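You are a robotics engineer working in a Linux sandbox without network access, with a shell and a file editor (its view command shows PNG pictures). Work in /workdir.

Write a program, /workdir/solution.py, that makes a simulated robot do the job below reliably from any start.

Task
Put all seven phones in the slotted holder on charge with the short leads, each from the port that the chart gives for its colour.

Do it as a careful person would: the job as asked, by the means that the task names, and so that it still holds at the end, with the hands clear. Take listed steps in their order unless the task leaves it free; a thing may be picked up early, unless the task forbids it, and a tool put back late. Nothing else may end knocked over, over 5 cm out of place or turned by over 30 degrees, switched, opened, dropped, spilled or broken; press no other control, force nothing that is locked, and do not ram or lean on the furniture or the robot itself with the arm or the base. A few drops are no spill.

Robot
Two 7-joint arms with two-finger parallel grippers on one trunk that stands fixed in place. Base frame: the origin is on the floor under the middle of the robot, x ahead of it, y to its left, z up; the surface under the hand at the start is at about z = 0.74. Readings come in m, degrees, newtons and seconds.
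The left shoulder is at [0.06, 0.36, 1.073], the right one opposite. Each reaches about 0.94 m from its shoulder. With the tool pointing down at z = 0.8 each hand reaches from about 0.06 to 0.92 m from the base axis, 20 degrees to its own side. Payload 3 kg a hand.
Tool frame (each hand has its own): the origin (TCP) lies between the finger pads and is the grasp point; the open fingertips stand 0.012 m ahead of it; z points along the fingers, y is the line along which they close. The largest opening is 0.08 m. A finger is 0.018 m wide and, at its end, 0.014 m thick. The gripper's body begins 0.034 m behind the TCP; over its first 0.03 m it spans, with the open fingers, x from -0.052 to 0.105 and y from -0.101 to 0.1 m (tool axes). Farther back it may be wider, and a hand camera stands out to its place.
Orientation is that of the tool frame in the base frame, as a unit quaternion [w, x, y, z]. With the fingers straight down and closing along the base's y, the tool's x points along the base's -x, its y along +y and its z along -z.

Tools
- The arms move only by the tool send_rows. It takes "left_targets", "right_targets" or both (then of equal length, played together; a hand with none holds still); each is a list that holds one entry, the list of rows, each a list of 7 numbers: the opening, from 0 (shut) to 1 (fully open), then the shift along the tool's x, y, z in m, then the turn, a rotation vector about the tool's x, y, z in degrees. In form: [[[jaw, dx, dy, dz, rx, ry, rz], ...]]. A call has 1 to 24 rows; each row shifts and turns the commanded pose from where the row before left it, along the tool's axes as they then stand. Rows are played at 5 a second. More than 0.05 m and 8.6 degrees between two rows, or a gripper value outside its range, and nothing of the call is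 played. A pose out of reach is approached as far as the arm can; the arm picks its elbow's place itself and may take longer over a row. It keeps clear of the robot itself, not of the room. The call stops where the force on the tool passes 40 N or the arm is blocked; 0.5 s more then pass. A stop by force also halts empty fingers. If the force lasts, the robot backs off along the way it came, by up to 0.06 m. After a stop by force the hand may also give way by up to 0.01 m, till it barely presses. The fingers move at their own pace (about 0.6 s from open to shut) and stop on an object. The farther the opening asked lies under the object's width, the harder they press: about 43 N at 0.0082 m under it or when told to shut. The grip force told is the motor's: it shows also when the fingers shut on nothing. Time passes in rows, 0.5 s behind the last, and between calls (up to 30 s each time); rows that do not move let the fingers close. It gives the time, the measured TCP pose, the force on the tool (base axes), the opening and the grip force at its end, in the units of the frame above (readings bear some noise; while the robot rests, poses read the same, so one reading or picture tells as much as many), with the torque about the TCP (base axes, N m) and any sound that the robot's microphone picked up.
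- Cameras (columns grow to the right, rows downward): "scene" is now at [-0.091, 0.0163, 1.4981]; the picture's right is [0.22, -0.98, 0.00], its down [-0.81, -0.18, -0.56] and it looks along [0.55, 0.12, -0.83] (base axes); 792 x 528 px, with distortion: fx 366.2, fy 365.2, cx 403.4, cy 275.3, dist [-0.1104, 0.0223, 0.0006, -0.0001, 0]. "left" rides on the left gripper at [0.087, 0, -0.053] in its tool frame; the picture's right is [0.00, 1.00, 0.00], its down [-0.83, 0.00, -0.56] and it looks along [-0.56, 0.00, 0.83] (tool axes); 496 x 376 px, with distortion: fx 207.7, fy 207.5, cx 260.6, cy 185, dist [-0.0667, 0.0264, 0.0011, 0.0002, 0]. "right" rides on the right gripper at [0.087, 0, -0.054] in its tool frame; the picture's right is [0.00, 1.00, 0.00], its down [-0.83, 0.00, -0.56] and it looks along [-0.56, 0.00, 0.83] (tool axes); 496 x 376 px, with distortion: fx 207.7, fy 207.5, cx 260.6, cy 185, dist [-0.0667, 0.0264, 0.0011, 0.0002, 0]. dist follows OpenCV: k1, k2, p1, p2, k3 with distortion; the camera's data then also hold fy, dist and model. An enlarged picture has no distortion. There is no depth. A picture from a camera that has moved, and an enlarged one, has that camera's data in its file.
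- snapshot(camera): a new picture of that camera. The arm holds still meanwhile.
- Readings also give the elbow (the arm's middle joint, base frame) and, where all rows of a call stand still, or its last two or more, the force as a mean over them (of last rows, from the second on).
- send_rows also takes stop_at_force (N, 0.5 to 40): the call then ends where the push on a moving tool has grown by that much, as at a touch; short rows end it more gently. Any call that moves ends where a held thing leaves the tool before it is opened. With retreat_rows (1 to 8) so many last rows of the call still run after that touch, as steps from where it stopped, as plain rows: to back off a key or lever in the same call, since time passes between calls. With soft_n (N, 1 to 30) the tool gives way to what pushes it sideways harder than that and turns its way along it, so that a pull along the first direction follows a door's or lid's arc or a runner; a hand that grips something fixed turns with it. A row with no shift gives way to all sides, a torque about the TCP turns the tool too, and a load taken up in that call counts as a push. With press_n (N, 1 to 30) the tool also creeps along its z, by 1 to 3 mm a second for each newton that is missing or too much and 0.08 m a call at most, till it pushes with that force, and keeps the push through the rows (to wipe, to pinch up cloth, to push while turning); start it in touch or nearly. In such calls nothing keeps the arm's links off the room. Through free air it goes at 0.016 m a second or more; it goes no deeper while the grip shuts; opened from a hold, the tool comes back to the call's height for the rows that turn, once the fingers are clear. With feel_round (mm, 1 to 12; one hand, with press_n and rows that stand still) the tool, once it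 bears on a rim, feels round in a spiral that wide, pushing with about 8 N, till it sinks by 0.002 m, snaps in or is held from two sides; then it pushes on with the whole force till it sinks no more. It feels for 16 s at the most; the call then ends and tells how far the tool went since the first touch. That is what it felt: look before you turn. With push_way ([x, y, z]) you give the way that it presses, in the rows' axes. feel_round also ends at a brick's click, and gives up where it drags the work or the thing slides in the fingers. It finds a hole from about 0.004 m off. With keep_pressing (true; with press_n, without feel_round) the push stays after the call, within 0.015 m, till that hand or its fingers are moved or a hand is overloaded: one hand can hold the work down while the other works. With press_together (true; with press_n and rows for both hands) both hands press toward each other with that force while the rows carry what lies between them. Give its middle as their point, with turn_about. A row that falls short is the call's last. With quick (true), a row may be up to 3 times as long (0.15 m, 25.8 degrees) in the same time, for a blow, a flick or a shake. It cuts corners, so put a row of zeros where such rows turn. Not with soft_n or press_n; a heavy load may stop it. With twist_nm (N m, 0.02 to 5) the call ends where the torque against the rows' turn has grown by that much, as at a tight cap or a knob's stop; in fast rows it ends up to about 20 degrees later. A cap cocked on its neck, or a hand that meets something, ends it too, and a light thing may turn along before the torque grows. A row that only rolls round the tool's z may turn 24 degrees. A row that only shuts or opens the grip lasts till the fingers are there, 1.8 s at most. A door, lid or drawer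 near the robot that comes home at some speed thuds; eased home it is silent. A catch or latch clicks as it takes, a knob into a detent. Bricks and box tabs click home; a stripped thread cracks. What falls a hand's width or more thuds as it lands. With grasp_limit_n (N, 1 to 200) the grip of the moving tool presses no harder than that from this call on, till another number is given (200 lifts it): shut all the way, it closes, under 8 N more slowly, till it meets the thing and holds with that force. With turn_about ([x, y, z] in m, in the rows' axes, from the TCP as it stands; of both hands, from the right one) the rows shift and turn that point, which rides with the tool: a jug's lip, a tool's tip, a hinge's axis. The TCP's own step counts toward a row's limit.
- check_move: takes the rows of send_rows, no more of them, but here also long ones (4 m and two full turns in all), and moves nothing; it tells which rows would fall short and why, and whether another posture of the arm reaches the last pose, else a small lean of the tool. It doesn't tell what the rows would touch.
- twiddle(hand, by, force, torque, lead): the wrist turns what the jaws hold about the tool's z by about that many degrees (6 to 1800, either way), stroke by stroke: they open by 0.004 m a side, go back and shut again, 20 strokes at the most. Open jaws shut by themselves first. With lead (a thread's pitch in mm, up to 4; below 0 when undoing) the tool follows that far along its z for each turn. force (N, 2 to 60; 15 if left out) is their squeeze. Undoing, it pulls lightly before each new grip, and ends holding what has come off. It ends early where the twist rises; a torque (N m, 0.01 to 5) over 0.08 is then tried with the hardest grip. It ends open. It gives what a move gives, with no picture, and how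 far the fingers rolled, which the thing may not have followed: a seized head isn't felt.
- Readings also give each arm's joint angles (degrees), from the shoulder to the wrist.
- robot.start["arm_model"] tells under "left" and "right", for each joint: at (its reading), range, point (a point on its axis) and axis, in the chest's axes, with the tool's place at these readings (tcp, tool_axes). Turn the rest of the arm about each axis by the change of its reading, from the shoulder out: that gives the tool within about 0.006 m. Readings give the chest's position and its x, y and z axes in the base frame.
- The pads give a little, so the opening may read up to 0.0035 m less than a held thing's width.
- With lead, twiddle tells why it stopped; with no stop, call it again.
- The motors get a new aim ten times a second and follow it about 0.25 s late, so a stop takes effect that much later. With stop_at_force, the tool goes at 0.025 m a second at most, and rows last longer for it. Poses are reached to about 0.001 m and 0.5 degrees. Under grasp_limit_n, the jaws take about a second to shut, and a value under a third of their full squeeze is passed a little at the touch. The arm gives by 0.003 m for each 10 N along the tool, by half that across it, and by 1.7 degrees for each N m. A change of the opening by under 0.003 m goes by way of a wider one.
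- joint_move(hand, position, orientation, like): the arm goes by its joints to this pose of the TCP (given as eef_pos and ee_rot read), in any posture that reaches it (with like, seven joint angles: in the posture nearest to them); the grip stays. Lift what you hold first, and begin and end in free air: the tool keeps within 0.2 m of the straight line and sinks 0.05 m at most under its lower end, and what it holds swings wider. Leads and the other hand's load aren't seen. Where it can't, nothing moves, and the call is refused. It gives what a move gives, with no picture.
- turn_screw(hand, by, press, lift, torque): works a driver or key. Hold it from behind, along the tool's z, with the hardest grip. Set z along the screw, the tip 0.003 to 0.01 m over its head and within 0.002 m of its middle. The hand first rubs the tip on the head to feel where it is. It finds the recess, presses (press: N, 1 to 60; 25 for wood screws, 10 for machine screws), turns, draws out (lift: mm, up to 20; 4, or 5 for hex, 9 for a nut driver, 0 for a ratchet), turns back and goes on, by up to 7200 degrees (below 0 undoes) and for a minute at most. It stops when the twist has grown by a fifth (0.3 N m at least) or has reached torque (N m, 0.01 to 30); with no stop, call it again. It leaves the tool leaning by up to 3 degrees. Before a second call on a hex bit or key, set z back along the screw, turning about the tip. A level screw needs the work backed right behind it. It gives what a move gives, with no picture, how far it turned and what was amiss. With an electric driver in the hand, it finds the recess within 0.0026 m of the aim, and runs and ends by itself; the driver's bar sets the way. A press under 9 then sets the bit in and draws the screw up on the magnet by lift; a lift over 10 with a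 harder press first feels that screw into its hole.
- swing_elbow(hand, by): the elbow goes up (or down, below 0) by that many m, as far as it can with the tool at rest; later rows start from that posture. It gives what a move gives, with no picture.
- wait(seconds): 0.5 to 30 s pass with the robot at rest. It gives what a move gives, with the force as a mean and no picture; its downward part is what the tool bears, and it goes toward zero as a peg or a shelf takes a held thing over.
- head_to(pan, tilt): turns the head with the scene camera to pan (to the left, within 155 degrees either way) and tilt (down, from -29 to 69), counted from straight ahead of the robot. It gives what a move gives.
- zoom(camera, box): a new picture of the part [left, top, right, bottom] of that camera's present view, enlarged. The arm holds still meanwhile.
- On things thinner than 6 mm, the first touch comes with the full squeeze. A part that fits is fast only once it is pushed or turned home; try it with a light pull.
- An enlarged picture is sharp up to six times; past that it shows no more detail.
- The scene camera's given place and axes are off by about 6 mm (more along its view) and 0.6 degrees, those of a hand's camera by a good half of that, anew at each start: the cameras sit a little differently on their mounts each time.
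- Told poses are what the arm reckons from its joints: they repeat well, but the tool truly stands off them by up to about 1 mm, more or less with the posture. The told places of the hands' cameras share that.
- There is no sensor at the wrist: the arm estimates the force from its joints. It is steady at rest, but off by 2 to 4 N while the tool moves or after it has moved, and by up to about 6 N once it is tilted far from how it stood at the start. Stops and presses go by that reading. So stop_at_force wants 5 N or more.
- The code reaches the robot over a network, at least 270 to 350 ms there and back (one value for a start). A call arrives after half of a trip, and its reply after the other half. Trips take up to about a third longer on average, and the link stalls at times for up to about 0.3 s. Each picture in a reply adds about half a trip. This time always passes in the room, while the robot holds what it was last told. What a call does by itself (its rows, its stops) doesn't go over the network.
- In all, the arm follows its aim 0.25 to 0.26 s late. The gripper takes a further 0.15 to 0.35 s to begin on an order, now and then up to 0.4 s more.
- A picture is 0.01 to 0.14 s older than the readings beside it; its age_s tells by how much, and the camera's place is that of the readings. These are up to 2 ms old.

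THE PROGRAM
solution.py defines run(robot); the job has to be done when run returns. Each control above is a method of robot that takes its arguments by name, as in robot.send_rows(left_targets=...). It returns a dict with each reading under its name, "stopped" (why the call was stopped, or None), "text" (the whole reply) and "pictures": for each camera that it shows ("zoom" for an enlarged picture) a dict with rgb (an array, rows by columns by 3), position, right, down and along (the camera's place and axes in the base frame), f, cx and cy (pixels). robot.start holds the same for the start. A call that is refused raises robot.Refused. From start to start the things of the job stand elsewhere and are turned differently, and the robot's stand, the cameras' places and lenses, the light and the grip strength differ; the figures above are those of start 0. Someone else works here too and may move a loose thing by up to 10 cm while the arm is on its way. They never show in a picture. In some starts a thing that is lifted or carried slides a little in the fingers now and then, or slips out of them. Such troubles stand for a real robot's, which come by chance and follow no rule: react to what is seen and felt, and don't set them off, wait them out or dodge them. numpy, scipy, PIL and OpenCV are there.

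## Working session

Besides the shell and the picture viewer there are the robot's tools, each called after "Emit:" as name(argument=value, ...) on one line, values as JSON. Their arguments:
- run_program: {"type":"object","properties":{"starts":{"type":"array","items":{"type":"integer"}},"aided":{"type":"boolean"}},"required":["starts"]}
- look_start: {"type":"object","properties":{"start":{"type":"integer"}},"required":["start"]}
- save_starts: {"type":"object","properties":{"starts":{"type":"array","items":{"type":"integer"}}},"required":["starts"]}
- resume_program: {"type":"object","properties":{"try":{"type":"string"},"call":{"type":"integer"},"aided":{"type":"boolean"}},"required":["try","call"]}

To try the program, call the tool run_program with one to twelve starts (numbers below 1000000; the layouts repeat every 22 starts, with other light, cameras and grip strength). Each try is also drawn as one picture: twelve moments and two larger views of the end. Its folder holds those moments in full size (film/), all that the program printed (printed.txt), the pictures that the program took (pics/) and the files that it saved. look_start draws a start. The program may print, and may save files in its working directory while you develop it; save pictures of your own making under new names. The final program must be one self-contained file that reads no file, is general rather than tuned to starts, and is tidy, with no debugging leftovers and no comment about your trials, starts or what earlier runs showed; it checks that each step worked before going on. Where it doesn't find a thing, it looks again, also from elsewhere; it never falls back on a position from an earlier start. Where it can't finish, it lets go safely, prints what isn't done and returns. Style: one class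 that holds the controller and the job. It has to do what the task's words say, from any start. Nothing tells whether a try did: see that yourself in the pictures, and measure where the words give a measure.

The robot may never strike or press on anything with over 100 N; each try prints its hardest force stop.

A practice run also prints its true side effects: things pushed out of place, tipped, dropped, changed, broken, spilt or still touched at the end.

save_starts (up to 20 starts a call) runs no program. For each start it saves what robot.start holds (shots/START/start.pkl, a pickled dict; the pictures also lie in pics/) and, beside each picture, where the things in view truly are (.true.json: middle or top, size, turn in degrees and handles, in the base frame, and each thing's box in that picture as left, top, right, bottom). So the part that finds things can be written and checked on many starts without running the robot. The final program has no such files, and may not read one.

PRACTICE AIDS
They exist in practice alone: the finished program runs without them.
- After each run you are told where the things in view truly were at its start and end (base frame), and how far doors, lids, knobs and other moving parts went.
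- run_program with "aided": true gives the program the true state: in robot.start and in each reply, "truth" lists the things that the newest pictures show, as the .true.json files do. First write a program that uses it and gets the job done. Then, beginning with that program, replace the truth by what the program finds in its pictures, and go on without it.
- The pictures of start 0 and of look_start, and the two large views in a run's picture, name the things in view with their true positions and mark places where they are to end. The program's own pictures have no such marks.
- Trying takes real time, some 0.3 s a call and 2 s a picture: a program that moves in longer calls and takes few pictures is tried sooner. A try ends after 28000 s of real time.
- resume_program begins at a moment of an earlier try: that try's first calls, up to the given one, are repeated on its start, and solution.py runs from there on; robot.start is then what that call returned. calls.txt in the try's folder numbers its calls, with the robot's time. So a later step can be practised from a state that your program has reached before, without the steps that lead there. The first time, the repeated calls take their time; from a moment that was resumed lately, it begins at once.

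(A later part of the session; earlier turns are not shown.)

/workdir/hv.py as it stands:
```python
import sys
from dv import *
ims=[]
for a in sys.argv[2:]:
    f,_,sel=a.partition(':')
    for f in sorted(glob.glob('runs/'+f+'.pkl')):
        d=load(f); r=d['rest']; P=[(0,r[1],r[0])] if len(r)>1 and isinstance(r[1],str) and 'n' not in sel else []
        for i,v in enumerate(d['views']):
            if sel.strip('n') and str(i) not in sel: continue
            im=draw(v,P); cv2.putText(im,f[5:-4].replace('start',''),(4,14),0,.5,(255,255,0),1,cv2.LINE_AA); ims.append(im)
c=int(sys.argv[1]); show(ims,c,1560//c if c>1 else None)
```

```bash
cd /workdir; sed -n 1,300p src/e_leads.py
```

```text
    # Picking a lead from the mat

    def mat(self):
        return self.station @ pose(Z * MAT_LEVEL)

    def plug_look(self, camera, points, margin, hanging=False):
        """A picture with the maps that plugs are found in; hanging plugs turn their shaded sides to the camera."""
        view = self.look(camera, points, margin)
        view["white"] = (greyness if hanging else whiteness)(view["rgb"])
        if hanging:
            view["shade"] = np.log(balanced(view["rgb"]).mean(axis=2) + 0.05)
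        view["covers"] = []
        for finger in itertools.chain(*map(self.fingers, HANDS)):
            local = carry(inverse(view["pose"]), [finger.mean(axis=0), np.atleast_2d(points)[0]])
            if local[0, 2] > 0.04 and np.linalg.norm(local[0]) < np.linalg.norm(local[1]):
                view["covers"].append(finger)
        return view

    def fingers(self, hand):
        """The corners of the boxes that a hand's fingers take up."""
        middles, halves = hand_boxes(self.width(hand))
        return [carry(self.tool(hand), middle + box_corners(*half[:2], -half[2], half[2]) * 1.1)
                for middle, half in zip(middles[5:], halves[5:])]

    def survey(self):
        """All plugs that rest on the table, as seen from the head, each with its view."""
        self.rest_both()
        plugs = []
        for side in (1, -1):
            xs, ys = np.arange(-0.29, 0.02, 0.001), span(0.17, 0.001) + side * 0.14
            view = self.plug_look("scene", grid(self.mat(), [-0.27, -0.01], ys[[15, -15]]).reshape(-1, 3), 0)
            plugs += [(*plug, view) for plug in find_plugs(view, self.mat(), xs, ys, PLUGS)]
        keep("survey", [self.wide_look()] + list({id(p[3]): p[3] for p in plugs}.values()), [p[:3] for p in distinct(plugs)])  # DBG
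        return [found for found in distinct(plugs, 0) if found[0] > 0.55]

    @staticmethod
    def section(plug, kind):
        """The width and the height of a resting plug."""
        return abs(axes_of(plug[:3, 2], Z)[:, :2].T @ plug[:3, :2]) @ [PLUGS[kind]["width"], PLUGS[kind]["thick"]]

    def crowding(self, view, plug, kind):
        """How much other leads take up of the fingertips' places beside a plug, 0 to 1."""
        level = pose([*middle_of(plug, kind)[:2], self.mat()[2, 3] + PLAN_HEIGHT], axes_of(Z, plug[:3, 2]))
        beside = self.section(plug, kind)[0] / 2 + np.arange(0.001, FINGER_THICK + 0.007, 0.0005)
        spots = project(view, grid(level, np.r_[-beside, beside], span(0.011, 0.001)))
        _, outline = hull_of(view, carry(plug, np.vstack(plug_parts(kind)[::2])))
        own = ((spots[..., None, :] - outline) * outward(outline)[0]).sum(axis=3).max(axis=2) < 2
        return min(1.0, 12 * np.mean((sample(view["white"], spots, 0) > 0.4) & ~own))

    def pick_pose(self, plug, kind):
        """A grip from above, the camera on the side of the plug's tip; the hand leans if it has to miss the charger."""
        middle = middle_of(plug, kind)
        low = max(middle[2] - self.section(plug, kind)[1] / 2, self.mat()[2, 3] + 0.001)
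        upright = axes_of(-Z, np.cross(plug[:3, 2], Z))
        grasps = [pose([*middle[:2], low + FINGER_HALF * np.sin(np.radians(lean))], upright @ turn(Y, -lean))
                  @ pose(-Z * FINGER_TIP) for lean in (0, 7, 14)]
        return max(grasps, key=lambda grasp: min(self.clearance(grasp, 0.026), 0.007))

    def pick_path(self, hand, plug, kind):
        """From a look straight down on a plug to the grip, and up again over the middle of the mat."""
        axes = axes_of(Z, plug[:3, 2]) @ turn(X, -12) @ axes_of(-Z, -Y)
        grasp = self.pick_pose(plug, kind)
        across = self.station[:3, 0] * (-0.165 - carry(inverse(self.station), grasp[:3, 3])[0])
        return [self.viewpoint(hand, middle_of(plug, kind), axes, 0.17), grasp,
                shifted(grasp, Z * 0.04), shifted(grasp, Z * 0.12 + across)]

    def hardship(self, found):
        """How hard a sighted plug is to pick up, whichever hand does it."""
        share, kind, plug, view = found
        failures = sum(gap(plug, other)[0] < 0.015 for other in self.tried)
        x = carry(inverse(self.station), plug[:3, 3])[0]
        return 0.8 * self.crowding(view, plug, kind) + 5 * max(0, 0.85 - share) + 0.5 * failures + 2 * x

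    def choose_pick(self, port):
        """The hand, the plug and the path with which the next lead is best begun."""
        shares = {(hand, kind): self.share_cost(port, hand, kind) for hand in HANDS for kind in PLUGS}
        options = [(self.hardship(found) + shares[hand, found[1]], hand, *found[1:3])
                   for found in self.survey() for hand in HANDS]
        best = (np.inf,)
        for cost, hand, kind, plug in sorted(options, key=lambda option: option[0]):
            path = self.pick_path(hand, plug, kind)
            if cost + 0.4 < best[0] and self.clearance(path[1], 0.026) > 0.003:
                for penalty, hold in self.hold_poses(hand, inverse(path[1]) @ plug):
                    strain = self.posture_for(hand, path + [hold])[0]
                    if strain < 1 and cost + penalty + max(strain, 0.4) < best[0]:
                        best = (cost + penalty + max(strain, 0.4), hand, kind, plug, path + [hold])
        if len(best) == 1:
            raise RuntimeError("no free lead was found")
        log("choose %.2f" % best[0], {k[0][0] + k[1][0]: round(v, 2) for k, v in shares.items()})  # DBG
        return best[1:]

    def sight_resting(self, hand, plug, kind):
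        """Measures a resting plug that is near this pose from close by, and leaves the hand over it."""
        self.opening[hand] = 0.05
        self.go(hand, self.pick_path(hand, plug, kind)[0])
        middle = middle_of(plug, kind)
        top = self.plug_look(hand, middle, 0.035)
        plane = pose([*middle[:2], self.mat()[2, 3]], self.station[:3, :3])
        near = [found for found in find_plugs(top, plane, span(0.04, 0.001), span(0.04, 0.001), [kind])
                if np.linalg.norm((middle_of(found[2], kind) - middle)[:2]) < 0.012
                and found[2][:3, 2] @ plug[:3, 2] > 0.7]
        if not near:
            keep("lost", [top], plug, kind)  # DBG
            raise RuntimeError(f"the {kind} plug is not where it was seen")
        plug = near[0][2]
        self.go(hand, shifted(self.pick_pose(plug, kind), Z * 0.035))
        plug, share = self.fit_resting([top, self.plug_look(hand, middle_of(plug, kind), 0.025)], plug, kind)
        log("  fit %.2f top %.2f" % (share, near[0][0]), self.local(plug), "crowd %.2f" % self.crowding(top, plug, kind))  # DBG
        keep("pick", [top], plug, kind)  # DBG
        if share < 0.55 or self.clearance(self.pick_pose(plug, kind), 0.026) < 0.002:
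            raise RuntimeError(f"the {kind} plug cannot be taken where it lies")
        return plug

    def pick(self, hand, kind, plug, path):
        """Picks up the plug that was seen at this pose. A lead that lies under a finger is drawn aside first."""
        self.tried.append(plug)
        log("pick", hand, kind, self.local(plug))  # DBG
        self.jump(hand, *path)
        for last in (False, False, True):
            plug = self.sight_resting(hand, plug, kind)
            _, grasp, *lift = self.pick_path(hand, plug, kind)
            self.opening[hand] = self.section(plug, kind)[0] + 0.006
            self.go(hand, shifted(grasp, Z * 0.025), shifted(grasp, Z * 0.01), step=0.01)
            self.travel({hand: [grasp]}, step=0.004, stop_at_force=7)
            if (self.tool(hand) - grasp)[2, 3] < 0.002 or last:
                break
            log("  blocked", (self.tool(hand) - grasp)[:3, 3] * 1000)  # DBG
            self.draw_aside(hand)
        self.grip(hand, 0)
        log("  gripped", self.width(hand), (self.tool(hand) - grasp)[:3, 3] * 1000, "lean %.0f" % np.degrees(np.arccos(-grasp[2, 2])))  # DBG
        flats = np.cross(plug[:3, 2], Z) if self.width(hand) < PLUGS[kind]["thick"] + 0.002 else Z
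        plug = pose(plug[:3, 3], axes_of(plug[:3, 2] * [1, 1, 0], flats))
        self.held[hand] = {"kind": kind, "plug": inverse(self.tool(hand)) @ plug, "ready": False}
        self.go(hand, *lift, step=0.03)
        self.check_grips()

    def draw_aside(self, hand):
        """Presses on what lies under a fingertip and opens the fingers, which takes it along."""
        here, rows = self.aim[hand], []
        for widening in [0] * 5 + [0.004] * 7 + [0] * 3:
            self.opening[hand] += widening
            rows.append(self.row(hand, here, here))
        self.send({hand: rows}, press_n=8)
        self.aim[hand] = self.tool(hand)
        log("  drawn", self.width(hand), (self.tool(hand) - here)[:3, 3] * 1000, self.state[hand + "_wrist_force"], self.state["stopped"])  # DBG
        self.go(hand, shifted(here, Z * 0.03), step=0.015)

    @staticmethod
    def fit_resting(views, plug, kind):
        """The best fit to a plug's outlines, from guesses at several rolls and heights."""
        fits = []
        for roll, lift in itertools.product((0, 45, 90, 135), (0, 0.005, 0.011)):
            sight = unit(views[0]["pose"][:3, 3] - plug[:3, 3])
            guess = shifted(plug, sight * lift) @ pose(axes=turn(Z, roll))
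            fits.append(fit_plug(views, guess, kind, (0.005, 0.005, 0.005, 15, 15, 30)))
        return max(fits, key=lambda fit: fit[1])

    def holding(self, hand):
        """Whether the opening of the fingers fits the plug that they should hold."""
        size = PLUGS[self.held[hand]["kind"]]
        most = size["thick"] + 0.0005 if self.held[hand]["ready"] else np.hypot(size["width"], size["thick"])
        return size["thick"] - 0.0016 < self.width(hand) < most

    def check_grips(self):
        for hand, load in self.held.items():
            if not self.holding(hand):
                raise RuntimeError(f"the {load['kind']} plug is not in the fingers ({self.width(hand)} m)")

    # Taking a plug that hangs

    def spot(self, taker):
        """The point in front of the charger where a plug is hung for this hand."""
        return carry(self.mat(), [-0.138, -0.7 * self.station[1, 3] - 0.03 * SIDE[taker], 0.075])

    def stance(self, hand, point, heading, lean, back=0.0, up=0.0):
        """A tool pose that stands off a point. Heading 0 faces the phones, 90 faces the other hand."""
        facing = self.station[:3, :3] @ turn(Z, -SIDE[hand] * heading)
        return pose(point + facing @ [-back, 0, up], facing @ turn(Y, -lean) @ DOWN)

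    def hold_poses(self, hand, plug):
        """Upright tool poses that hang the far end of a lead at the spot, its flats to the phones and away.

        The held plug is given in the tool's frame. Each pose comes with a penalty for being in the other arm's way.
        """
        plug = pose(axes=DOWN) @ plug
        out, rise = unit(-plug[:3, 2] * [1, 1, 0]), -plug[2, 2]
        bend = turn(np.cross(Z, out), 90 + np.degrees(np.arcsin(rise)))
        width = bend @ plug[:3, 0]
        end = plug[:3, 3] + out * (0.068 - 0.013 * rise) - Z * (0.336 - 0.05 * rise)
        yaw = 90 - np.degrees(np.arctan2(width[1], width[0]))
        spins = [self.station[:3, :3] @ turn(Z, yaw + half) for half in (0, 180)]
        return [(0.4 * ((spin @ out)[0] > 0), pose(self.spot(OTHER[hand]) - spin @ end, spin @ DOWN))
                for spin in spins if (spin @ out)[1] * SIDE[hand] < 0.5]

    def hang(self, hand):
        """Lifts the held lead until its far end hangs at the spot."""
        options = [(penalty + max(0.4, self.strain(hand, self.joints(hand), [hold])), hold)
                   for penalty, hold in self.hold_poses(hand, self.held[hand]["plug"])]
        self.bring(hand, min(options, key=lambda option: option[0])[1])
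        self.check_grips()

    def lookout(self, hand):
        """Where a hand looks at the plug that hangs for it."""
        return self.stance(hand, self.spot(hand), 90, 25, 0.13, 0.115)

    def measure_hanging(self, hand, kind):
        """The pose of the plug that hangs still near the spot, its -x side to the hand; None if there is none."""
        spot, before = self.spot(hand), pose()
        for attempt in range(6):
            self.state = self.robot.wait(seconds=1.5 if attempt else 3)
            self.check_grips()
            views = [self.plug_look(camera, spot, 0.065, True) for camera in (OTHER[hand], "scene", hand)]
            plug, share = find_hanging(views, spot, kind)
            if plug[1, 0] * SIDE[hand] > 0:
                plug = plug @ pose(axes=turn(Z, 180))
            log("  hang", hand, kind, "%.2f" % share, np.round(fit_plug(views, plug, kind, (0.001,) * 6, 0.0012) and np.array(fit_plug.last[0]) * 100), (middle_of(plug, kind) - spot) * 1000, "tilt", np.degrees(plug[:2, 2]).round(), "twist %.0f" % np.degrees(np.arcsin(plug[0, 0])))  # DBG
            keep("hang", views, plug, kind, spot)  # DBG
            truth(self, middle_of(plug, kind))  # DBG
            distance, angle = gap(plug, before)
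            if distance < 0.003 and angle < 15 and share > 0.6 - 0.03 * attempt:
                return plug
            before = plug
        return None

    def take_hanging(self, hand):
        """Takes the plug that hangs from the other hand by its flats.

        The fingers turn a slightly twisted plug as they close. The hand leans far enough to miss the cable.
        """
        holder = OTHER[hand]
        kind = OTHER_END[self.held[holder]["kind"]]
        path = [self.lookout(hand), self.stance(hand, self.spot(hand), 90, LEAN, 0.008, 0.015), self.side_by_side(hand)]
        self.opening[hand] = 0.036
        if self.strain(hand, self.joints(hand), path) > 0.7 or gap(self.aim[hand], path[0])[0] > 0.01:
            self.jump(hand, *path)
        for attempt in range(4):
            plug = self.measure_hanging(hand, kind)
            if plug is None:
                break
            twist = np.degrees(np.arcsin(unit(plug[:3, 0] * [1, 1, 0]) @ self.station[:3, 0])) * SIDE[hand]
            kink = np.degrees(np.arcsin(plug[2, 0]))
            grip = rear_grip(np.clip(LEAN + np.clip(kink, -1, 18) - kink, LEAN - 20, 90))
            grasp = plug @ pose(axes=turn(Z, np.clip(twist, -14, 14))) @ grip
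            way = [shifted(grasp, Z * 0.01 - plug[:3, 0] * 0.035), grasp]
            room = min(map(self.headroom, way))
            if abs(twist) < 40 + 8 * attempt and room > 0.004 and self.strain(hand, self.joints(hand), way) < 0.95:
                self.go(hand, way[0], swing=6)
                self.go(hand, grasp, step=0.012)
                self.grip(hand, 0)
                log("  taken", self.width(hand), "kink %.0f" % kink)  # DBG
                self.held[hand] = {"kind": kind, "plug": inverse(grip), "ready": fit_to_insert(inverse(grip))}
                self.check_grips()
                return
            place = self.spot(hand) + Z * np.clip(kink - 18, 0, 40) * 0.0015 + [-0.008 * attempt, 0, 0.008 * attempt]
            move = pose(place, turn(Z, -twist)) @ pose(-middle_of(plug, kind))
            goals = [between(self.aim[holder], move @ self.aim[holder], share) for share in (1, 0.6, 0.3, 0)]
            goal = min(goals, key=lambda goal: max(0.9, self.strain(holder, self.joints(holder), [goal])))
            log("  shift holder", gap(goal, self.aim[holder]), round(room, 3))  # DBG
            self.go(holder, shifted(goal, Z * 0.015), goal, step=0.01, swing=5)
        self.rest(hand)
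        self.lay_down(holder)
        raise RuntimeError(f"the hanging {kind} plug could not be taken")

    def side_by_side(self, hand):
        return self.stance(hand, self.spot(hand), 90, 20, 0.13, 0.15)

    def turn_over(self, hand):
        """Turns the lead upside down between the hands; this hand lets its end hang."""
        holder = OTHER[hand]
        low = self.stance(hand, self.spot(hand), 90, LEAN, 0.01, 0.035)
        (_, hold), *_ = self.hold_poses(holder, self.held[holder]["plug"])
        self.carry_both({hand: [self.side_by_side(hand), low], holder: [self.side_by_side(holder), hold]})
        if not self.holding(holder):
            raise RuntimeError(f"the {self.held[holder]['kind']} plug slipped out")
        self.let_go(hand, 0.036)
        self.go(hand, shifted(low @ pose(-Z * 0.04), Y * 0.04 * SIDE[hand]), self.lookout(hand))

    def let_go(self, hand, opening):
        self.held.pop(hand, None)
        self.grip(hand, opening)

    def lay_down(self, hand):
        """Lays the held lead out on the mat."""
        self.hang(hand)
        across = self.station[:3, 1] * SIDE[hand]
        low = pose(carry(self.mat(), [-0.19, 0.17 * SIDE[hand], 0.04]), self.aim[hand][:3, :3])
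        self.go(hand, shifted(self.aim[hand], -0.08 * across - X * 0.05), low, step=0.03)
        self.let_go(hand, 0.036)
        self.go(hand, shifted(low, Z * 0.12))

    # Plugging in

    def slot(self, port, kind):
        return self.ports()[port] if kind == "wide" else self.targets[port]

    def way_in(self, hand, port, kind, plug=None):
        """Tool poses that bring a plug from the front into its slot; the hand leans over on the way."""
        grip = rear_grip() if plug is None else inverse(plug)
        seated = pose(self.slot(port, kind), self.station[:3, :3] @ axes_of(-Z, -Y)) @ grip
        shifts = {"wide": ([-0.06, 0, 0.06], [-0.02, 0, 0.026], [0, 0, 0.018]),
```

```bash
cd /workdir; sed -n 300,570p src/e_leads.py; cat src/z_run.py; cat test_pick.py; cat mk.sh
```

```text
        shifts = {"wide": ([-0.06, 0, 0.06], [-0.02, 0, 0.026], [0, 0, 0.018]),
                  "slim": ([-0.09, 0, 0.07], [-0.02, 0, 0.035], [0, 0, 0.016])}[kind]
        far, near, above = (shifted(seated, self.station[:3, :3] @ shift) for shift in shifts)
        return [self.stance(hand, far[:3, 3], 0, 5, 0.03, 0.04), far, near, above, seated]

    def escort(self, hand, port):
        """Where a hand holds the wide plug while the other one plugs in the slim one."""
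        return self.stance(hand, self.targets[port] + self.station[:3, :3] @ [-0.12, 0, 0.11], 90, 20, 0.19)

    def onlooker(self, hand, port, kind):
        """Where a hand sees the flats of the plug that the other one has brought before its slot."""
        far = self.way_in(hand, port, kind)[1]
        aside = {"wide": -0.04, "slim": -0.01}[kind]
        return self.stance(hand, far[:3, 3] + self.station[:3, :3] @ [aside, 0, 0.075], 90, 20, 0.19)

    def inspect(self, hand):
        """Lowers a plug into the view of the other hand's camera, and measures how it sits in the fingers.

        A picture from before tells it from what lies behind. The nearest free slot tells how the camera errs.
        """
        load, camera = self.held[hand], OTHER[hand]
        kind, low = load["kind"], shifted(self.aim[hand], Z * -0.028)
        middle = middle_of(low @ load["plug"], kind)
        empty = self.look(camera, middle, 0.03)
        self.go(hand, low, step=0.015)
        self.check_grips()
        view = self.look(camera, middle, 0.03)
        view.update(white=novelty(view, empty), shade=tones(view["rgb"]), covers=self.fingers(hand))
        slots = np.array([self.slot(other, kind) for other in range(COUNT) if (other, kind) not in self.seated])
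        row = self.look(camera, slots, 0.02)
        keep("inspect", [view, empty, row], self.tool(hand) @ load["plug"], kind, slots, hand)  # DBG
        seen = self.sight_row(row, slots, SLOT_HALF[kind], 0.008)
        log("  slots", {int((slots[n] - middle)[1] * 1000): ((seen[n] - project(row, slots[n])) / row["f"] * 300).round(1).tolist() for n in seen})  # DBG
        if seen:
            nearest = min(seen, key=lambda number: np.linalg.norm(slots[number] - middle))
            view["centre"] = view["centre"] + (seen[nearest] - project(row, slots[nearest])) * view["f"] / row["f"]
        plug, share = find_held(view, self.tool(hand) @ load["plug"], kind)
        log("  inspect", hand, kind, "%.2f" % share, (middle_of(plug, kind) - middle) * 1000, "tilt %.0f" % np.degrees(plug[0, 2]))  # DBG
        truth(self, middle)  # DBG
        if share > 0.6:
            load["plug"] = inverse(self.tool(hand)) @ plug
            load["ready"] = fit_to_insert(load["plug"])
        if not load["ready"]:
            raise RuntimeError(f"the {kind} plug has slid in the fingers")

    def slot_strain(self, hand, port, kind):
        return self.posture_for(hand, self.way_in(hand, port, kind)[1:])[0]

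    def share_cost(self, port, hand, kind):
        """How awkward it is if this hand has this plug of a lead; crossed ends would twist it."""
        strains = self.slot_strain(hand, port, kind), self.slot_strain(OTHER[hand], port, OTHER_END[kind])
        crossed = (self.slot(port, kind) - self.slot(port, OTHER_END[kind]))[1] * SIDE[hand] < 0
        return 2 * max(*strains, 0.7) + 0.25 * crossed

    def back_out(self, hand):
        """Takes a hand from the slots back the way it came, and on to its side."""
        if hand in self.trail:
            for stage in self.trail.pop(hand):
                if not self.glide(hand, *stage):
                    self.go(hand, stage[0])
            self.go(hand, shifted(self.aim[hand], [-0.02, 0.05 * SIDE[hand], 0.05]))

    def press_in(self, hand, above, seated):
        """Lowers a plug on its slot and feels for the hole if need be; tells whether it snapped in."""
        kind = self.held[hand]["kind"]
        truth(self, middle_of(self.tool(hand) @ self.held[hand]["plug"], kind))  # DBG
        self.travel({hand: [shifted(seated, Z * -0.004)]}, step=0.003, stop_at_force=8)
        log("  touch", hand, kind, (self.tool(hand) - seated)[:3, 3] * 1000, "snap" in self.state["text"])  # DBG
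        if "snap" not in self.state["text"]:
            down = (self.tool(hand)[:3, :3].T @ -Z).tolist()
            self.send({hand: [self.row(hand, pose(), pose())] * 3}, press_n=15, feel_round=3.5, push_way=down)
            self.aim[hand] = self.tool(hand)
            log("  felt", (self.tool(hand) - seated)[:3, 3] * 1000, "snap" in self.state["text"], (self.state["stopped"] or "")[30:70])  # DBG
        if "snap" in self.state["text"]:
            return True
        self.go(hand, above, step=0.01)
        return False

    def push_home(self, hand, port):
        """Pushes the held plug into its slot until it snaps in, and lets go of it."""
        load, other = self.held[hand], OTHER[hand]
        kind = load["kind"]
        front, far, near, above, seated = self.way_in(hand, port, kind, load["plug"])
        onlooker = self.onlooker(other, port, kind)
        if other in self.held:
            self.carry_both({hand: [self.side_by_side(hand), self.stance(hand, front[:3, 3], 45, 15)],
                             other: [self.side_by_side(other), onlooker]})
        else:
            self.jump(other, onlooker)
        self.bring(hand, front)
        self.trail[hand] = self.bring(hand, far, seated)
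        for _ in range(3):
            self.inspect(hand)
            _, _, near, above, seated = self.way_in(hand, port, kind, load["plug"])
            escorted = {other: [self.escort(other, port)]} if other in self.held else {}
            self.go_both({hand: [near, above], **escorted}, step=0.03)
            self.check_grips()
            if self.press_in(hand, above, seated):
                self.seated.add((port, kind))
                self.let_go(hand, 0.016)
                self.go(hand, self.aim[hand] @ pose(-Z * 0.04), shifted(far, Z * 0.01))
                self.back_out(hand)
                return
            self.go_both({hand: [near, far], other: [onlooker]}, step=0.03)
        load["ready"] = False
        raise RuntimeError(f"the {kind} plug did not go in")

    def take_out(self, port, kind):
        """Pulls a plug out of its slot, so that its lead can be begun anew."""
        hand = min(set(HANDS) - set(self.held), key=lambda hand: self.slot_strain(hand, port, kind))
        front, far, near, above, seated = self.way_in(hand, port, kind)
        if self.held:
            self.bring(OTHER[hand], self.escort(OTHER[hand], port), self.side_by_side(OTHER[hand]))
        self.opening[hand] = 0.02
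        self.jump(hand, shifted(front, [-0.05, 0.05 * SIDE[hand], 0.06]), front)
        self.go(hand, front)
        self.trail[hand] = self.bring(hand, far, seated)
        self.go(hand, seated @ pose(-Z * 0.04))
        self.travel({hand: [seated]}, step=0.004, stop_at_force=12)
        self.grip(hand, 0)
        self.held[hand] = {"kind": kind, "plug": inverse(rear_grip()), "ready": True}
        self.check_grips()
        self.go(hand, above, step=0.005)
        self.check_grips()
        self.seated.remove((port, kind))
        self.go(hand, near, far, step=0.02)
        self.back_out(hand)

    def check_slots(self, cameras):
        """Strikes the plugs off whose slots one of these cameras sees open."""
        self.rest_both()
        for camera in cameras:
            if camera != "scene":
                axes = self.station[:3, :3] @ turn(X, -20 * SIDE[camera]) @ turn(Y, -50) @ axes_of(-Z, X)
                self.jump(camera, self.viewpoint(camera, self.at(*SOCKET_ROW / 2), axes, 0.36))
            for kind, half in SLOT_HALF.items():
                slots = [self.slot(port, kind) for port in range(COUNT)]
                view = self.look(camera, slots, 0.02)
                scores = [self.slot_scores(view, slot, half, 0.003, 0.00025).max() for slot in slots]
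                if camera != "scene" or any(s > 0.65 and (p, kind) in self.seated for p, s in enumerate(scores)): log("  open?", camera, kind, *["%s%.2f" % ("*" * ((port, kind) in self.seated), s) for port, s in enumerate(scores)])  # DBG
                self.seated -= {(port, kind) for port, score in enumerate(scores) if score > 0.78}
            if camera != "scene":
                self.rest(camera)

    def local(self, plug):  # DBG
        p = inverse(self.station) @ plug  # DBG
        return "[%.0f %.0f %.1f] head %.0f pitch %.0f roll %.0f" % (*(p[:2, 3] * 1000), (p[2, 3] - MAT_LEVEL) * 1000, np.degrees(np.arctan2(p[1, 2], p[0, 2])), np.degrees(np.arcsin(p[2, 2])), (np.degrees(np.arctan2(p[2, 0], p[2, 1])) + 90) % 180 - 90)  # DBG

    def wide_look(self):  # DBG
        return self.look("scene", [self.at(x, y, z) for x, z in ((-0.27, -0.06), (0.07, 0.2)) for y in (-0.25, 0.25)])  # DBG

    # The job

    def plugged(self, port):
        """The ends of a port's lead that are plugged in."""
        return [kind for kind in PLUGS if (port, kind) in self.seated]

    def advance(self, port):
        """Does the next step that a port needs, going by what is plugged in and what the hands hold."""
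        seated = self.plugged(port)
        ready = [hand for hand, load in self.held.items() if load["ready"]]
        log("step", port + 1, seated, {h[0]: (l["kind"], l["ready"]) for h, l in self.held.items()})  # DBG
        if seated and ready:
            self.push_home(ready[0], port)
        elif seated:
            self.take_out(port, seated[0])
        elif len(ready) == 2:
            self.push_home(min(ready, key=lambda hand: self.held[hand]["kind"]), port)
        elif len(self.held) == 2:
            hand = min(self.held, key=lambda hand: hand in ready)
            self.turn_over(hand)
            self.take_hanging(hand)
        elif self.held:
            holder, = self.held
            self.hang(holder)
            self.take_hanging(OTHER[holder])
        else:
            self.pick(*self.choose_pick(port))

    def recover(self):
        """After a failed step: forgets what slipped out and draws the hands back."""
        for hand in sorted(HANDS, key=lambda hand: self.aim[hand][2, 3]):
            if hand not in self.held or not self.holding(hand):
                self.let_go(hand, max(self.opening[hand], self.width(hand) + 0.012))
            if self.aim[hand][2, 3] < self.station[2, 3] + 0.15:
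                back = self.aim[hand] @ pose(-Z * 0.04)
                self.travel({hand: [back, shifted(back, [-0.02, 0, 0.05])]})
            self.back_out(hand)
        for hand in set(HANDS) - set(self.held):
            self.rest(hand)

    def put_away(self, port):
        """Lets go of the lead in the hands, close over the mat."""
        if len(self.held) == 2:
            self.turn_over(min(self.held, key=lambda hand: self.aim[hand][2, 3]))
        for hand in list(self.held):
            self.rest(OTHER[hand])
            if not self.plugged(port):
                self.lay_down(hand)
                continue
            low = self.stance(hand, self.ports()[port], 0, 5, 0.1, -0.02)
            self.bring(hand, shifted(low, Z * 0.1), low)
            self.go(hand, low)
            self.let_go(hand, 0.036)
            self.go(hand, shifted(low, Z * 0.12))

    def connect(self, port):
        """Links a port with its phone; tells whether that worked. If not, the lead is put down."""
        limit = self.troubles + 4
        for _ in range(20):
            if len(self.plugged(port)) == 2 or self.troubles >= limit:
                break
            if not self.attempt(self.advance, port):
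                self.attempt(self.recover)
        for _ in range(3):
            if self.held and not self.attempt(self.put_away, port):
                self.attempt(self.recover)
        for hand in list(self.held):
            self.attempt(self.let_go, hand, 0.036)
        return len(self.plugged(port)) == 2

    def attempt(self, step, *arguments):
        """Does a step; tells whether it worked."""
        try:
            step(*arguments)
        except RuntimeError as trouble:
            print(f"Trouble: {trouble}.")
            self.troubles += 1
            log("TROUBLE", step.__name__, trouble)  # DBG
            keep("trouble", [self.wide_look()] + [self.look(h, self.tool(h)[:3, 3], 0.05) for h in HANDS]) if self.station is not None else 0  # DBG
            self.aim = {hand: self.tool(hand) for hand in HANDS}
            return False
        return True

    def prepare(self):
        """Measures the station and finds the socket for each port."""
        self.rest_both()
        self.correction = {camera: np.zeros(6) for camera in self.lens}
        self.find_station()
        phones = self.phone_colours(self.calibrate())
        self.targets = [self.sockets[phones.index(colour)] for colour in self.read_chart()]
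        log(self.station[:3, 3] * 1000, "yaw %.2f" % np.degrees(self.station[1, 0]))  # DBG

    def rest_both(self):
        for hand in HANDS:
            self.rest(hand)

    def undone(self):
        return [port for port in range(COUNT) if len(self.plugged(port)) < 2]

    def run(self):
        if any(self.attempt(self.prepare) for _ in range(4)):
            failures = [0] * COUNT
            for _ in range(3 * COUNT):
                if not self.undone() or self.troubles >= MOST_TROUBLES:
                    break
                port = min(self.undone(), key=failures.__getitem__)
                failures[port] += not self.connect(port)
                self.attempt(self.check_slots, ["scene"] if self.undone() else ["scene", *HANDS])
        if not self.attempt(self.rest_both):
            self.attempt(self.recover)
        for port in self.undone():
            print(f"Not done: port {port + 1} is not linked with its phone.")
        keep("end", [self.wide_look()])  # DBG


def run(robot):
    Charging(robot).run()

def _run(self):
    self.prepare()
    for n in range(3):
        found=[f for f in self.survey() if f[0]>0.8]
        loc=lambda f:carry(inverse(self.station),f[2][:3,3])
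        if self.station[0,3]>0.6: found=[f for f in found if f[1]=='wide']; f=min(found,key=lambda f:np.linalg.norm(loc(f)[:2]-[-.138,.229])) if n==0 else max(found,key=lambda f:self.crowding(f[3],f[2],f[1]))
        else: f=max([f for f in found if f[1]==('slim' if n==0 else 'wide') and self.clearance(self.pick_pose(f[2],f[1]),.026)>.003],key=lambda f:loc(f)[0])
        _,kind,plug,view=f; hand='left' if kind=='wide' else 'right'
        log('crowd',self.crowding(view,plug,kind))
        if self.attempt(self.pick,hand,kind,plug,self.pick_path(hand,plug,kind)) and n==0:
            self.hang(hand); self.take_hanging(OTHER[hand]); break
        self.let_go(hand,.03)
    keep('end',[self.wide_look()])
Charging.run=_run
#!/bin/bash
cd /workdir; cat src/*.py > main.py; cat main.py $@ > solution.py; python3 -m py_compile solution.py && wc -l solution.py
```

```bash
cd /workdir; cat dev.py; cat runs/020_start2/moves.txt | tail -30 | cut -c1-250; ls runs/020_start2 runs/020_start2/film runs/020_start2/pics
```

```text
import pickle,time,traceback,re
np.set_printoptions(precision=1,suppress=True,linewidth=250,legacy='1.25')
_n=[0]; _c=[None]; _log=open('log.txt','w'); _calls=open('moves.txt','w')
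def log(*a):
    if _c[0] is None: return
    print('%5.0f #%d'%(_c[0].state['t'],_c[0].robot.n),*a,file=_log,flush=True)
def keep(name,views,*rest):
    _n[0]+=1; c=_c[0]
    vs=[{k:v for k,v in w.items() if k!='white'} for w in views]
    for v in vs: v['rgb']=cv2.imencode('.jpg',v['rgb'][:,:,::-1],[1,96])[1]
    pickle.dump(dict(views=vs,rest=rest,station=c.station,sockets=c.sockets,corr=c.correction,mount=c.mount,state={k:v for k,v in c.state.items() if k not in('pictures','arm_model')}),open('k%03d_%s.pkl'%(_n[0],name),'wb'))
_truth=[None]; MOST_TROUBLES=8
def truth(c,p):
    if _truth[0] is None: return
    T=[t for t in _truth[0] if 'plug' in str(t.get('name',''))]
    if T:
        key=[k for k in T[0] if k in('centre',)][0]
        t=min(T,key=lambda t:np.linalg.norm(np.array(t[key])-p)); log('    truth',((np.array(t[key])-p)*1000).round(1),'yaw',t.get('yaw'),'tilt',t.get('tilt'))
class Spy:
    def __init__(s,r): s.r=r; s.n=0; s.start=r.start; s.Refused=r.Refused
    def __getattr__(s,name):
        f=getattr(s.r,name)
        def g(**k):
            s.n+=1; c=_c[0]; pred={}
            if name=='send_rows' and 'press_n' not in k:
                for h in HANDS:
                    if h+'_targets' in k and len(k[h+'_targets'][0])>1:
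                        q=c.joints(h); T=c.forward(h,q)[0]; big=0; low=99
                        for r in k[h+'_targets'][0]:
                            T=T@nudge(np.r_[r[1:4],np.radians(r[4:])]); q2=c.solve(h,T,q,8)[0]; big=max(big,np.degrees(abs(q2-q).max())); q=q2; low=min(low,abs(np.degrees(q[5])))
                        pred[h]=(q,big,low)
            try: o=f(**k)
            except Exception as e:
                print(s.n,name,'REFUSED',e,file=_calls,flush=True); raise
            if o.get('truth'): _truth[0]=o['truth']
            if 'pop' in o.get('text','') or 'thud' in o.get('text',''): log('HEARD',re.findall(r'heard[^\n]*',o['text']))
            if 'left_joint angles' in o:
                hs=[h for h in HANDS if h+'_targets' in k or k.get('hand')==h]
                for h,(q,big,low) in pred.items():
                    off=abs(np.degrees(q)-o[h+'_joint angles']).max()
                    if off>35 and not o['stopped']: log('  DRIFT',h,'%.0f'%off,np.degrees(q).round(),np.round(o[h+'_joint angles']),'step %.0f q6 %.0f'%(big,low))
                heard=['(%.0f %.0f)'%p[1:] for p in pred.values()]+re.findall(r'heard[^\n]*',o['text'])
                print(s.n,'%.1f'%o['t'],name[:5],*['%s n%d p%s q%s F%s w%.4f'%(h[0],len(k.get(h+'_targets',[[]])[0]),np.round(o[h+'_eef_pos'],3).tolist(),np.round(o[h+'_joint angles']).astype(int).tolist(),o[h+'_wrist_force'],o[h+'_width']) for h in hs],(o['stopped'] or '')[:110],*heard,'FAR' if 'as far as the arm can' in o['text'] else '',file=_calls,flush=True)
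            return o
        return g
def run(robot):
    c=_c[0]=Charging(Spy(robot)); t0=time.time()
    try: c.run()
    except Exception as e:
        log(traceback.format_exc()[-900:]); print('EXC',repr(e)[:200])
    print('real time %.0f'%(time.time()-t0))
17 30.0 joint l n0 p[0.45, 0.35, 1.08] q[6, -28, -4, 146, -2, 63, 3] F[-1.5, 0.0, -0.2] w0.0031  
18 32.3 joint r n0 p[0.54, -0.082, 0.973] q[21, 6, 10, 129, -8, 39, 36] F[-0.5, 0.2, 1.8] w0.0799  
19 33.4 send_ r n1 p[0.54, -0.082, 0.974] q[21, 6, 10, 129, -8, 39, 36] F[-0.4, 0.2, 1.8] w0.0799  
21 36.0 send_ r n6 p[0.569, -0.113, 0.98] q[14, 9, 11, 121, 0, 50, -15] F[-0.1, 0.9, 1.4] w0.0799  (9 40) 
23 39.2 send_ r n9 p[0.549, -0.058, 0.975] q[26, 10, 8, 121, -11, 47, 64] F[1.0, 0.5, 1.2] w0.0799  (9 46) 
25 43.4 send_ r n7 p[0.554, -0.104, 0.83] q[30, 24, -7, 131, -69, 7, 91] F[1.6, 1.3, 2.4] w0.0037  (18 8) 
26 46.8 send_ r n19 p[0.554, -0.103, 0.817] q[31, 26, -9, 130, -72, 6, 95] F[-1.8, 0.0, 7.6] w0.0037 stopped in row 13 (right hand): the force on the tool changed by as much as was asked; the commanded pose now  (0 5) 
27 48.6 send_ r n5 p[0.473, -0.104, 0.976] q[28, -8, 4, 150, -37, 21, 64] F[1.7, 2.1, 1.7] w0.0037  (8 9) 
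28 51.0 joint r n0 p[0.462, -0.328, 1.028] q[16, -29, -12, 157, -10, 39, 12] F[1.3, 1.3, 0.0] w0.0037  
29 52.9 joint r n0 p[0.45, -0.55, 1.08] q[-6, -21, -19, 139, -7, 62, -20] F[0.4, 0.2, 0.7] w0.0037  
34 65.3 joint r n0 p[0.522, -0.248, 0.831] q[20, 17, -2, 136, -35, 38, -44] F[-0.1, -3.3, 2.1] w0.0037 stopped (right hand): the force on the tool passed its limit at 40 N (the readings are from after the stop); t 
38 68.3 send_ r n1 p[0.522, -0.249, 0.83] q[20, 17, -2, 136, -35, 38, -44] F[0.6, -0.6, 0.5] w0.0299  
39 70.5 joint r n0 p[0.45, -0.55, 1.08] q[-6, -21, -19, 138, -8, 62, -20] F[0.8, 1.9, 0.7] w0.0299  
43 81.7 joint l n0 p[0.506, 0.073, 0.833] q[49, 26, -12, 120, -14, 50, -38] F[0.0, 2.0, 0.8] w0.0031  
44 83.6 send_ l n1 p[0.506, 0.073, 0.834] q[49, 26, -12, 120, -14, 50, -38] F[-1.0, 0.8, -0.1] w0.0503  
46 86.2 send_ l n5 p[0.508, 0.102, 0.791] q[12, 26, 17, 136, 23, 12, -82] F[-1.3, 0.3, -0.6] w0.0503  (14 13) 
48 88.5 send_ l n4 p[0.508, 0.103, 0.765] q[12, 30, 17, 135, 23, 10, -83] F[-0.9, 0.8, 0.4] w0.0224  (1 10) 
49 90.0 send_ l n3 p[0.508, 0.103, 0.756] q[12, 32, 17, 134, 23, 9, -83] F[-1.4, 0.5, 0.2] w0.0224  (1 9) 
50 91.5 send_ l n1 p[0.508, 0.103, 0.756] q[12, 32, 17, 134, 23, 8, -83] F[-1.8, 0.1, 0.1] w0.0150  
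51 93.7 send_ l n7 p[0.402, 0.103, 0.876] q[11, 1, 28, 155, 34, 18, -81] F[-2.0, 0.5, -0.2] w0.0150  (5 11) 
52 95.1 send_ l n1 p[0.402, 0.103, 0.876] q[11, 1, 28, 155, 34, 18, -81] F[-1.7, 0.6, 0.4] w0.0303  heard: thud 
53 98.2 joint l n0 p[0.45, 0.35, 1.08] q[5, -28, -3, 146, -2, 62, 3] F[0.3, -1.0, -1.0] w0.0303  
57 109.6 joint l n0 p[0.472, 0.103, 0.83] q[28, 21, 8, 128, -26, 49, -29] F[1.5, 0.1, -0.2] w0.0303  
58 111.1 send_ l n1 p[0.472, 0.103, 0.83] q[28, 21, 8, 128, -26, 49, -29] F[1.1, 0.0, -0.2] w0.0500  
60 113.3 send_ l n3 p[0.472, 0.128, 0.789] q[14, 22, 13, 141, -16, 18, -47] F[-1.5, 1.1, 0.1] w0.0500  (11 18) 
62 116.2 send_ l n4 p[0.472, 0.129, 0.764] q[17, 26, 10, 140, -16, 15, -46] F[-1.2, 0.7, 1.1] w0.0221  (1 15) 
63 117.7 send_ l n3 p[0.472, 0.129, 0.754] q[18, 28, 9, 139, -17, 14, -46] F[-1.0, -0.4, -2.1] w0.0221  (1 14) 
64 119.1 send_ l n1 p[0.472, 0.129, 0.754] q[18, 28, 9, 139, -17, 14, -46] F[-1.9, -0.4, -1.4] w0.0150  
65 122.0 send_ l n6 p[0.402, 0.129, 0.874] q[13, 0, 21, 154, 0, 26, -54] F[-1.2, 0.4, -1.5] w0.0150  (6 16) 
66 123.4 send_ l n1 p[0.402, 0.129, 0.874] q[13, 0, 21, 154, 0, 26, -54] F[-1.7, 0.3, -0.8] w0.0299  heard: thud 
runs/020_start2:
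calls.txt
film
film.png
k001_survey.pkl
k002_trouble.pkl
k003_survey.pkl
k004_pick.pkl
k005_survey.pkl
k006_pick.pkl
k007_end.pkl
log.txt
moves.txt
pics
printed.txt
solution.py

runs/020_start2/film:
00_0s.png
01_11s.png
02_24s.png
03_30s.png
04_43s.png
05_54s.png
06_68s.png
07_82s.png
08_94s.png
09_102s.png
10_116s.png
11_124s.png

runs/020_start2/pics:
000_left.json
000_left.png
000_right.json
000_right.png
000_scene.json
000_scene.png
003_zoom.json
003_zoom.png
004_zoom.json
004_zoom.png
008_zoom.json
008_zoom.png
009_zoom.json
009_zoom.png
012_zoom.json
012_zoom.png
015_zoom.json
015_zoom.png
025_zoom.json
025_zoom.png
028_zoom.json
028_zoom.png
030_zoom.json
030_zoom.png
038_zoom.json
038_zoom.png
040_zoom.json
040_zoom.png
041_zoom.json
041_zoom.png
042_zoom.json
042_zoom.png
045_zoom.json
045_zoom.png
046_zoom.json
046_zoom.png
047_zoom.json
047_zoom.png
051_zoom.json
051_zoom.png
052_zoom.json
052_zoom.png
054_zoom.json
054_zoom.png
058_zoom.json
058_zoom.png
060_zoom.json
060_zoom.png
069_zoom.json
069_zoom.png
070_zoom.json
070_zoom.png
072_zoom.json
072_zoom.png
076_zoom.json
076_zoom.png
078_zoom.json
078_zoom.png
086_zoom.json
086_zoom.png
```

```bash
cd /workdir; python3 hv.py 3 '020_start2/k002*'; cat runs/020_start2/printed.txt | cut -c1-300; grep -n "^34\|^ *34" runs/020_start2/calls.txt | cut -c1-400; sed -n 30,38p runs/020_start2/calls.txt | cut -c1-400
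```

```text
Trouble: a move ended early: stopped (right hand): the force on the tool passed its limit at 40 N (the readings are from after the stop); the commanded pose is now the measured one.
real time 229
34:34 65.3 s joint_move
30 54.4 s zoom
31 55.0 s zoom
32 58.8 s zoom
33 62.7 s zoom
34 65.3 s joint_move
35 65.7 s zoom
36 66.2 s zoom
37 66.7 s zoom
38 68.3 s send_rows
```

View /workdir/viz/a.png

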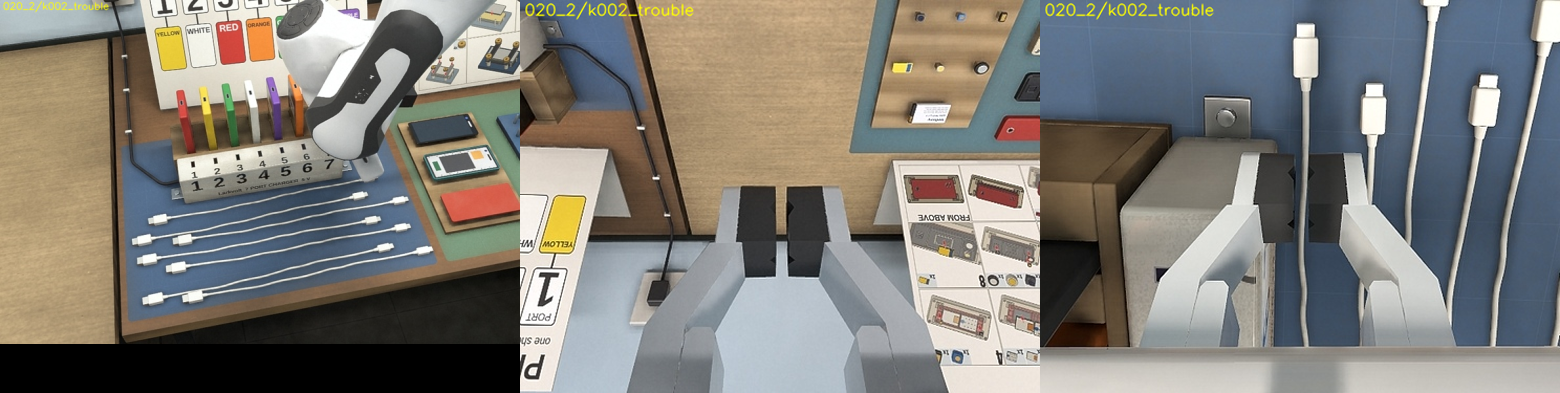

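View /workdir/runs/020_start2/film/06_68s.png

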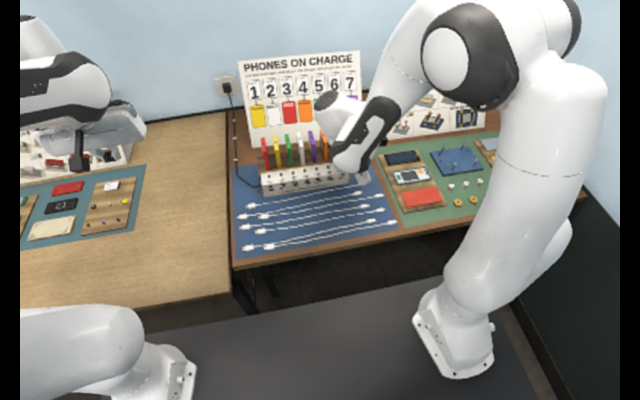

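```bash
cd /workdir; cat t28.py | head -60; cat ed.py
```

```text
# dry run of the choreography with a kinematic stand-in
from dv import *
import main,time,sys
LOG=[]
main.log=lambda *a:LOG.append(' '.join(map(str,a))); main.keep=lambda *a:0
class K(Charging):
    def joints(s,h): return s.J[h]
    def tool(s,h): return s.aim[h]
    def move_joints(s,h,g,j): s.J[h]=j; s.aim[h]=g
    def travel(s,paths,**o):
        for h,p in paths.items():
            st=s.strain(h,s.J[h],list(p)); 
            if st>.7: LOG.append('%s:%s%.2f'%(s.tag,h[0],st))
            here=s.aim[h]
            for g in p:
                n=steps_between(here,g,.04,8)
                for k in range(n): s.J[h]=s.solve(h,between(here,g,(k+1)/n),s.J[h],8)[0]
                here=g
            s.aim[h]=here
        return True
    def stages(s,h,g,j,p):
        o=Charging.stages(s,h,g,j,p)
        if p>.031 and (not o or len(o)>2): LOG.append('j:%s%s'%(s.tag,len(o)))
        return o
    def grip(s,h,o): pass
    def holding(s,h): return True
    def wide_look(s): return 0
K.aim={}
def make(xy):
    c=K.__new__(K); b=Charging(R); c.__dict__.update(b.__dict__); c.J={h:b.joints(h) for h in HANDS}
    c.station=pose([*xy,0.802]); c.sockets=c.ports()+SOCKET_ROW; c.targets=c.sockets[[1,3,0,5,2,6,4]]; return c
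K.inspect=lambda s,h:0
def press(s,h,a,seated): s.go(h,seated); return True
K.press_in=press
K.measure_hanging=lambda s,h,k:pose(s.spot(h)-Z*.01,turn(Z,-90*SIDE[h]+(24*SIDE[h] if s.held[OTHER[h]]['ready'] else 0))@axes_of(-Z,-Y))
K.width=lambda s,h:.007
for xy in ((0.568,0.115),(0.568,0.065),(0.568,-0.085),(0.618,-0.035),(0.718,0.065),(0.718,-0.085)):
    c=make(xy); c.tag=''; print(xy)
    for n,port in enumerate(range(7)):
        LOG.clear(); c.held={}
        for h in HANDS: c.rest(h)
        sh={(h,k):c.share_cost(port,h,k) for h in HANDS for k in PLUGS}; opts=[]
        for (h,k),s in sh.items():
            sd=1 if k=='wide' else -1; plug=c.mat()@lying(k,np.array([-.22+.03*n,.19*sd,0]),90*sd); path=c.pick_path(h,plug,k)
            for pen,hold in c.hold_poses(h,inverse(path[1])@plug): opts.append((s+pen+max(.4,c.posture_for(h,path+[hold])[0]),h,k,plug,path+[hold]))
        cost,h,k,plug,path=min(opts,key=lambda o:o[0])
        try:
            c.tag='pick'; c.jump(h,*path); c.go(h,*path[1:4]); c.held[h]={'kind':k,'plug':inverse(path[1])@plug,'ready':False}
            for c.tag in 'hang','over','slim','wide': c.advance(port)
        except RuntimeError as e: LOG.append('ERR %s %s'%(c.tag,e))
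        print('  ',port+1,h[0],k,'%.2f/%.2f'%(cost,sh[h,k]),*[l.strip().replace('bring ','b').replace('stages ','S') for l in LOG if not l.startswith(('step','  taken'))],sep=' ')
def sub(f,a,b):
    f='/workdir/'+f; s=open(f).read(); assert s.count(a)==1,(f,a,s.count(a)); open(f,'w').write(s.replace(a,b))
def cut(f,a,b,new=''):
    f='/workdir/'+f; s=open(f).read(); assert s.count(a)==1,(f,a,s.count(a)); i=s.index(a); j=s.index(b,i) if b else len(s); open(f,'w').write(s[:i]+new+s[j:])
A,B,C,D,E=['src/%s.py'%n for n in ('a_head','b_plug','c_robot','d_station','e_leads')]
```

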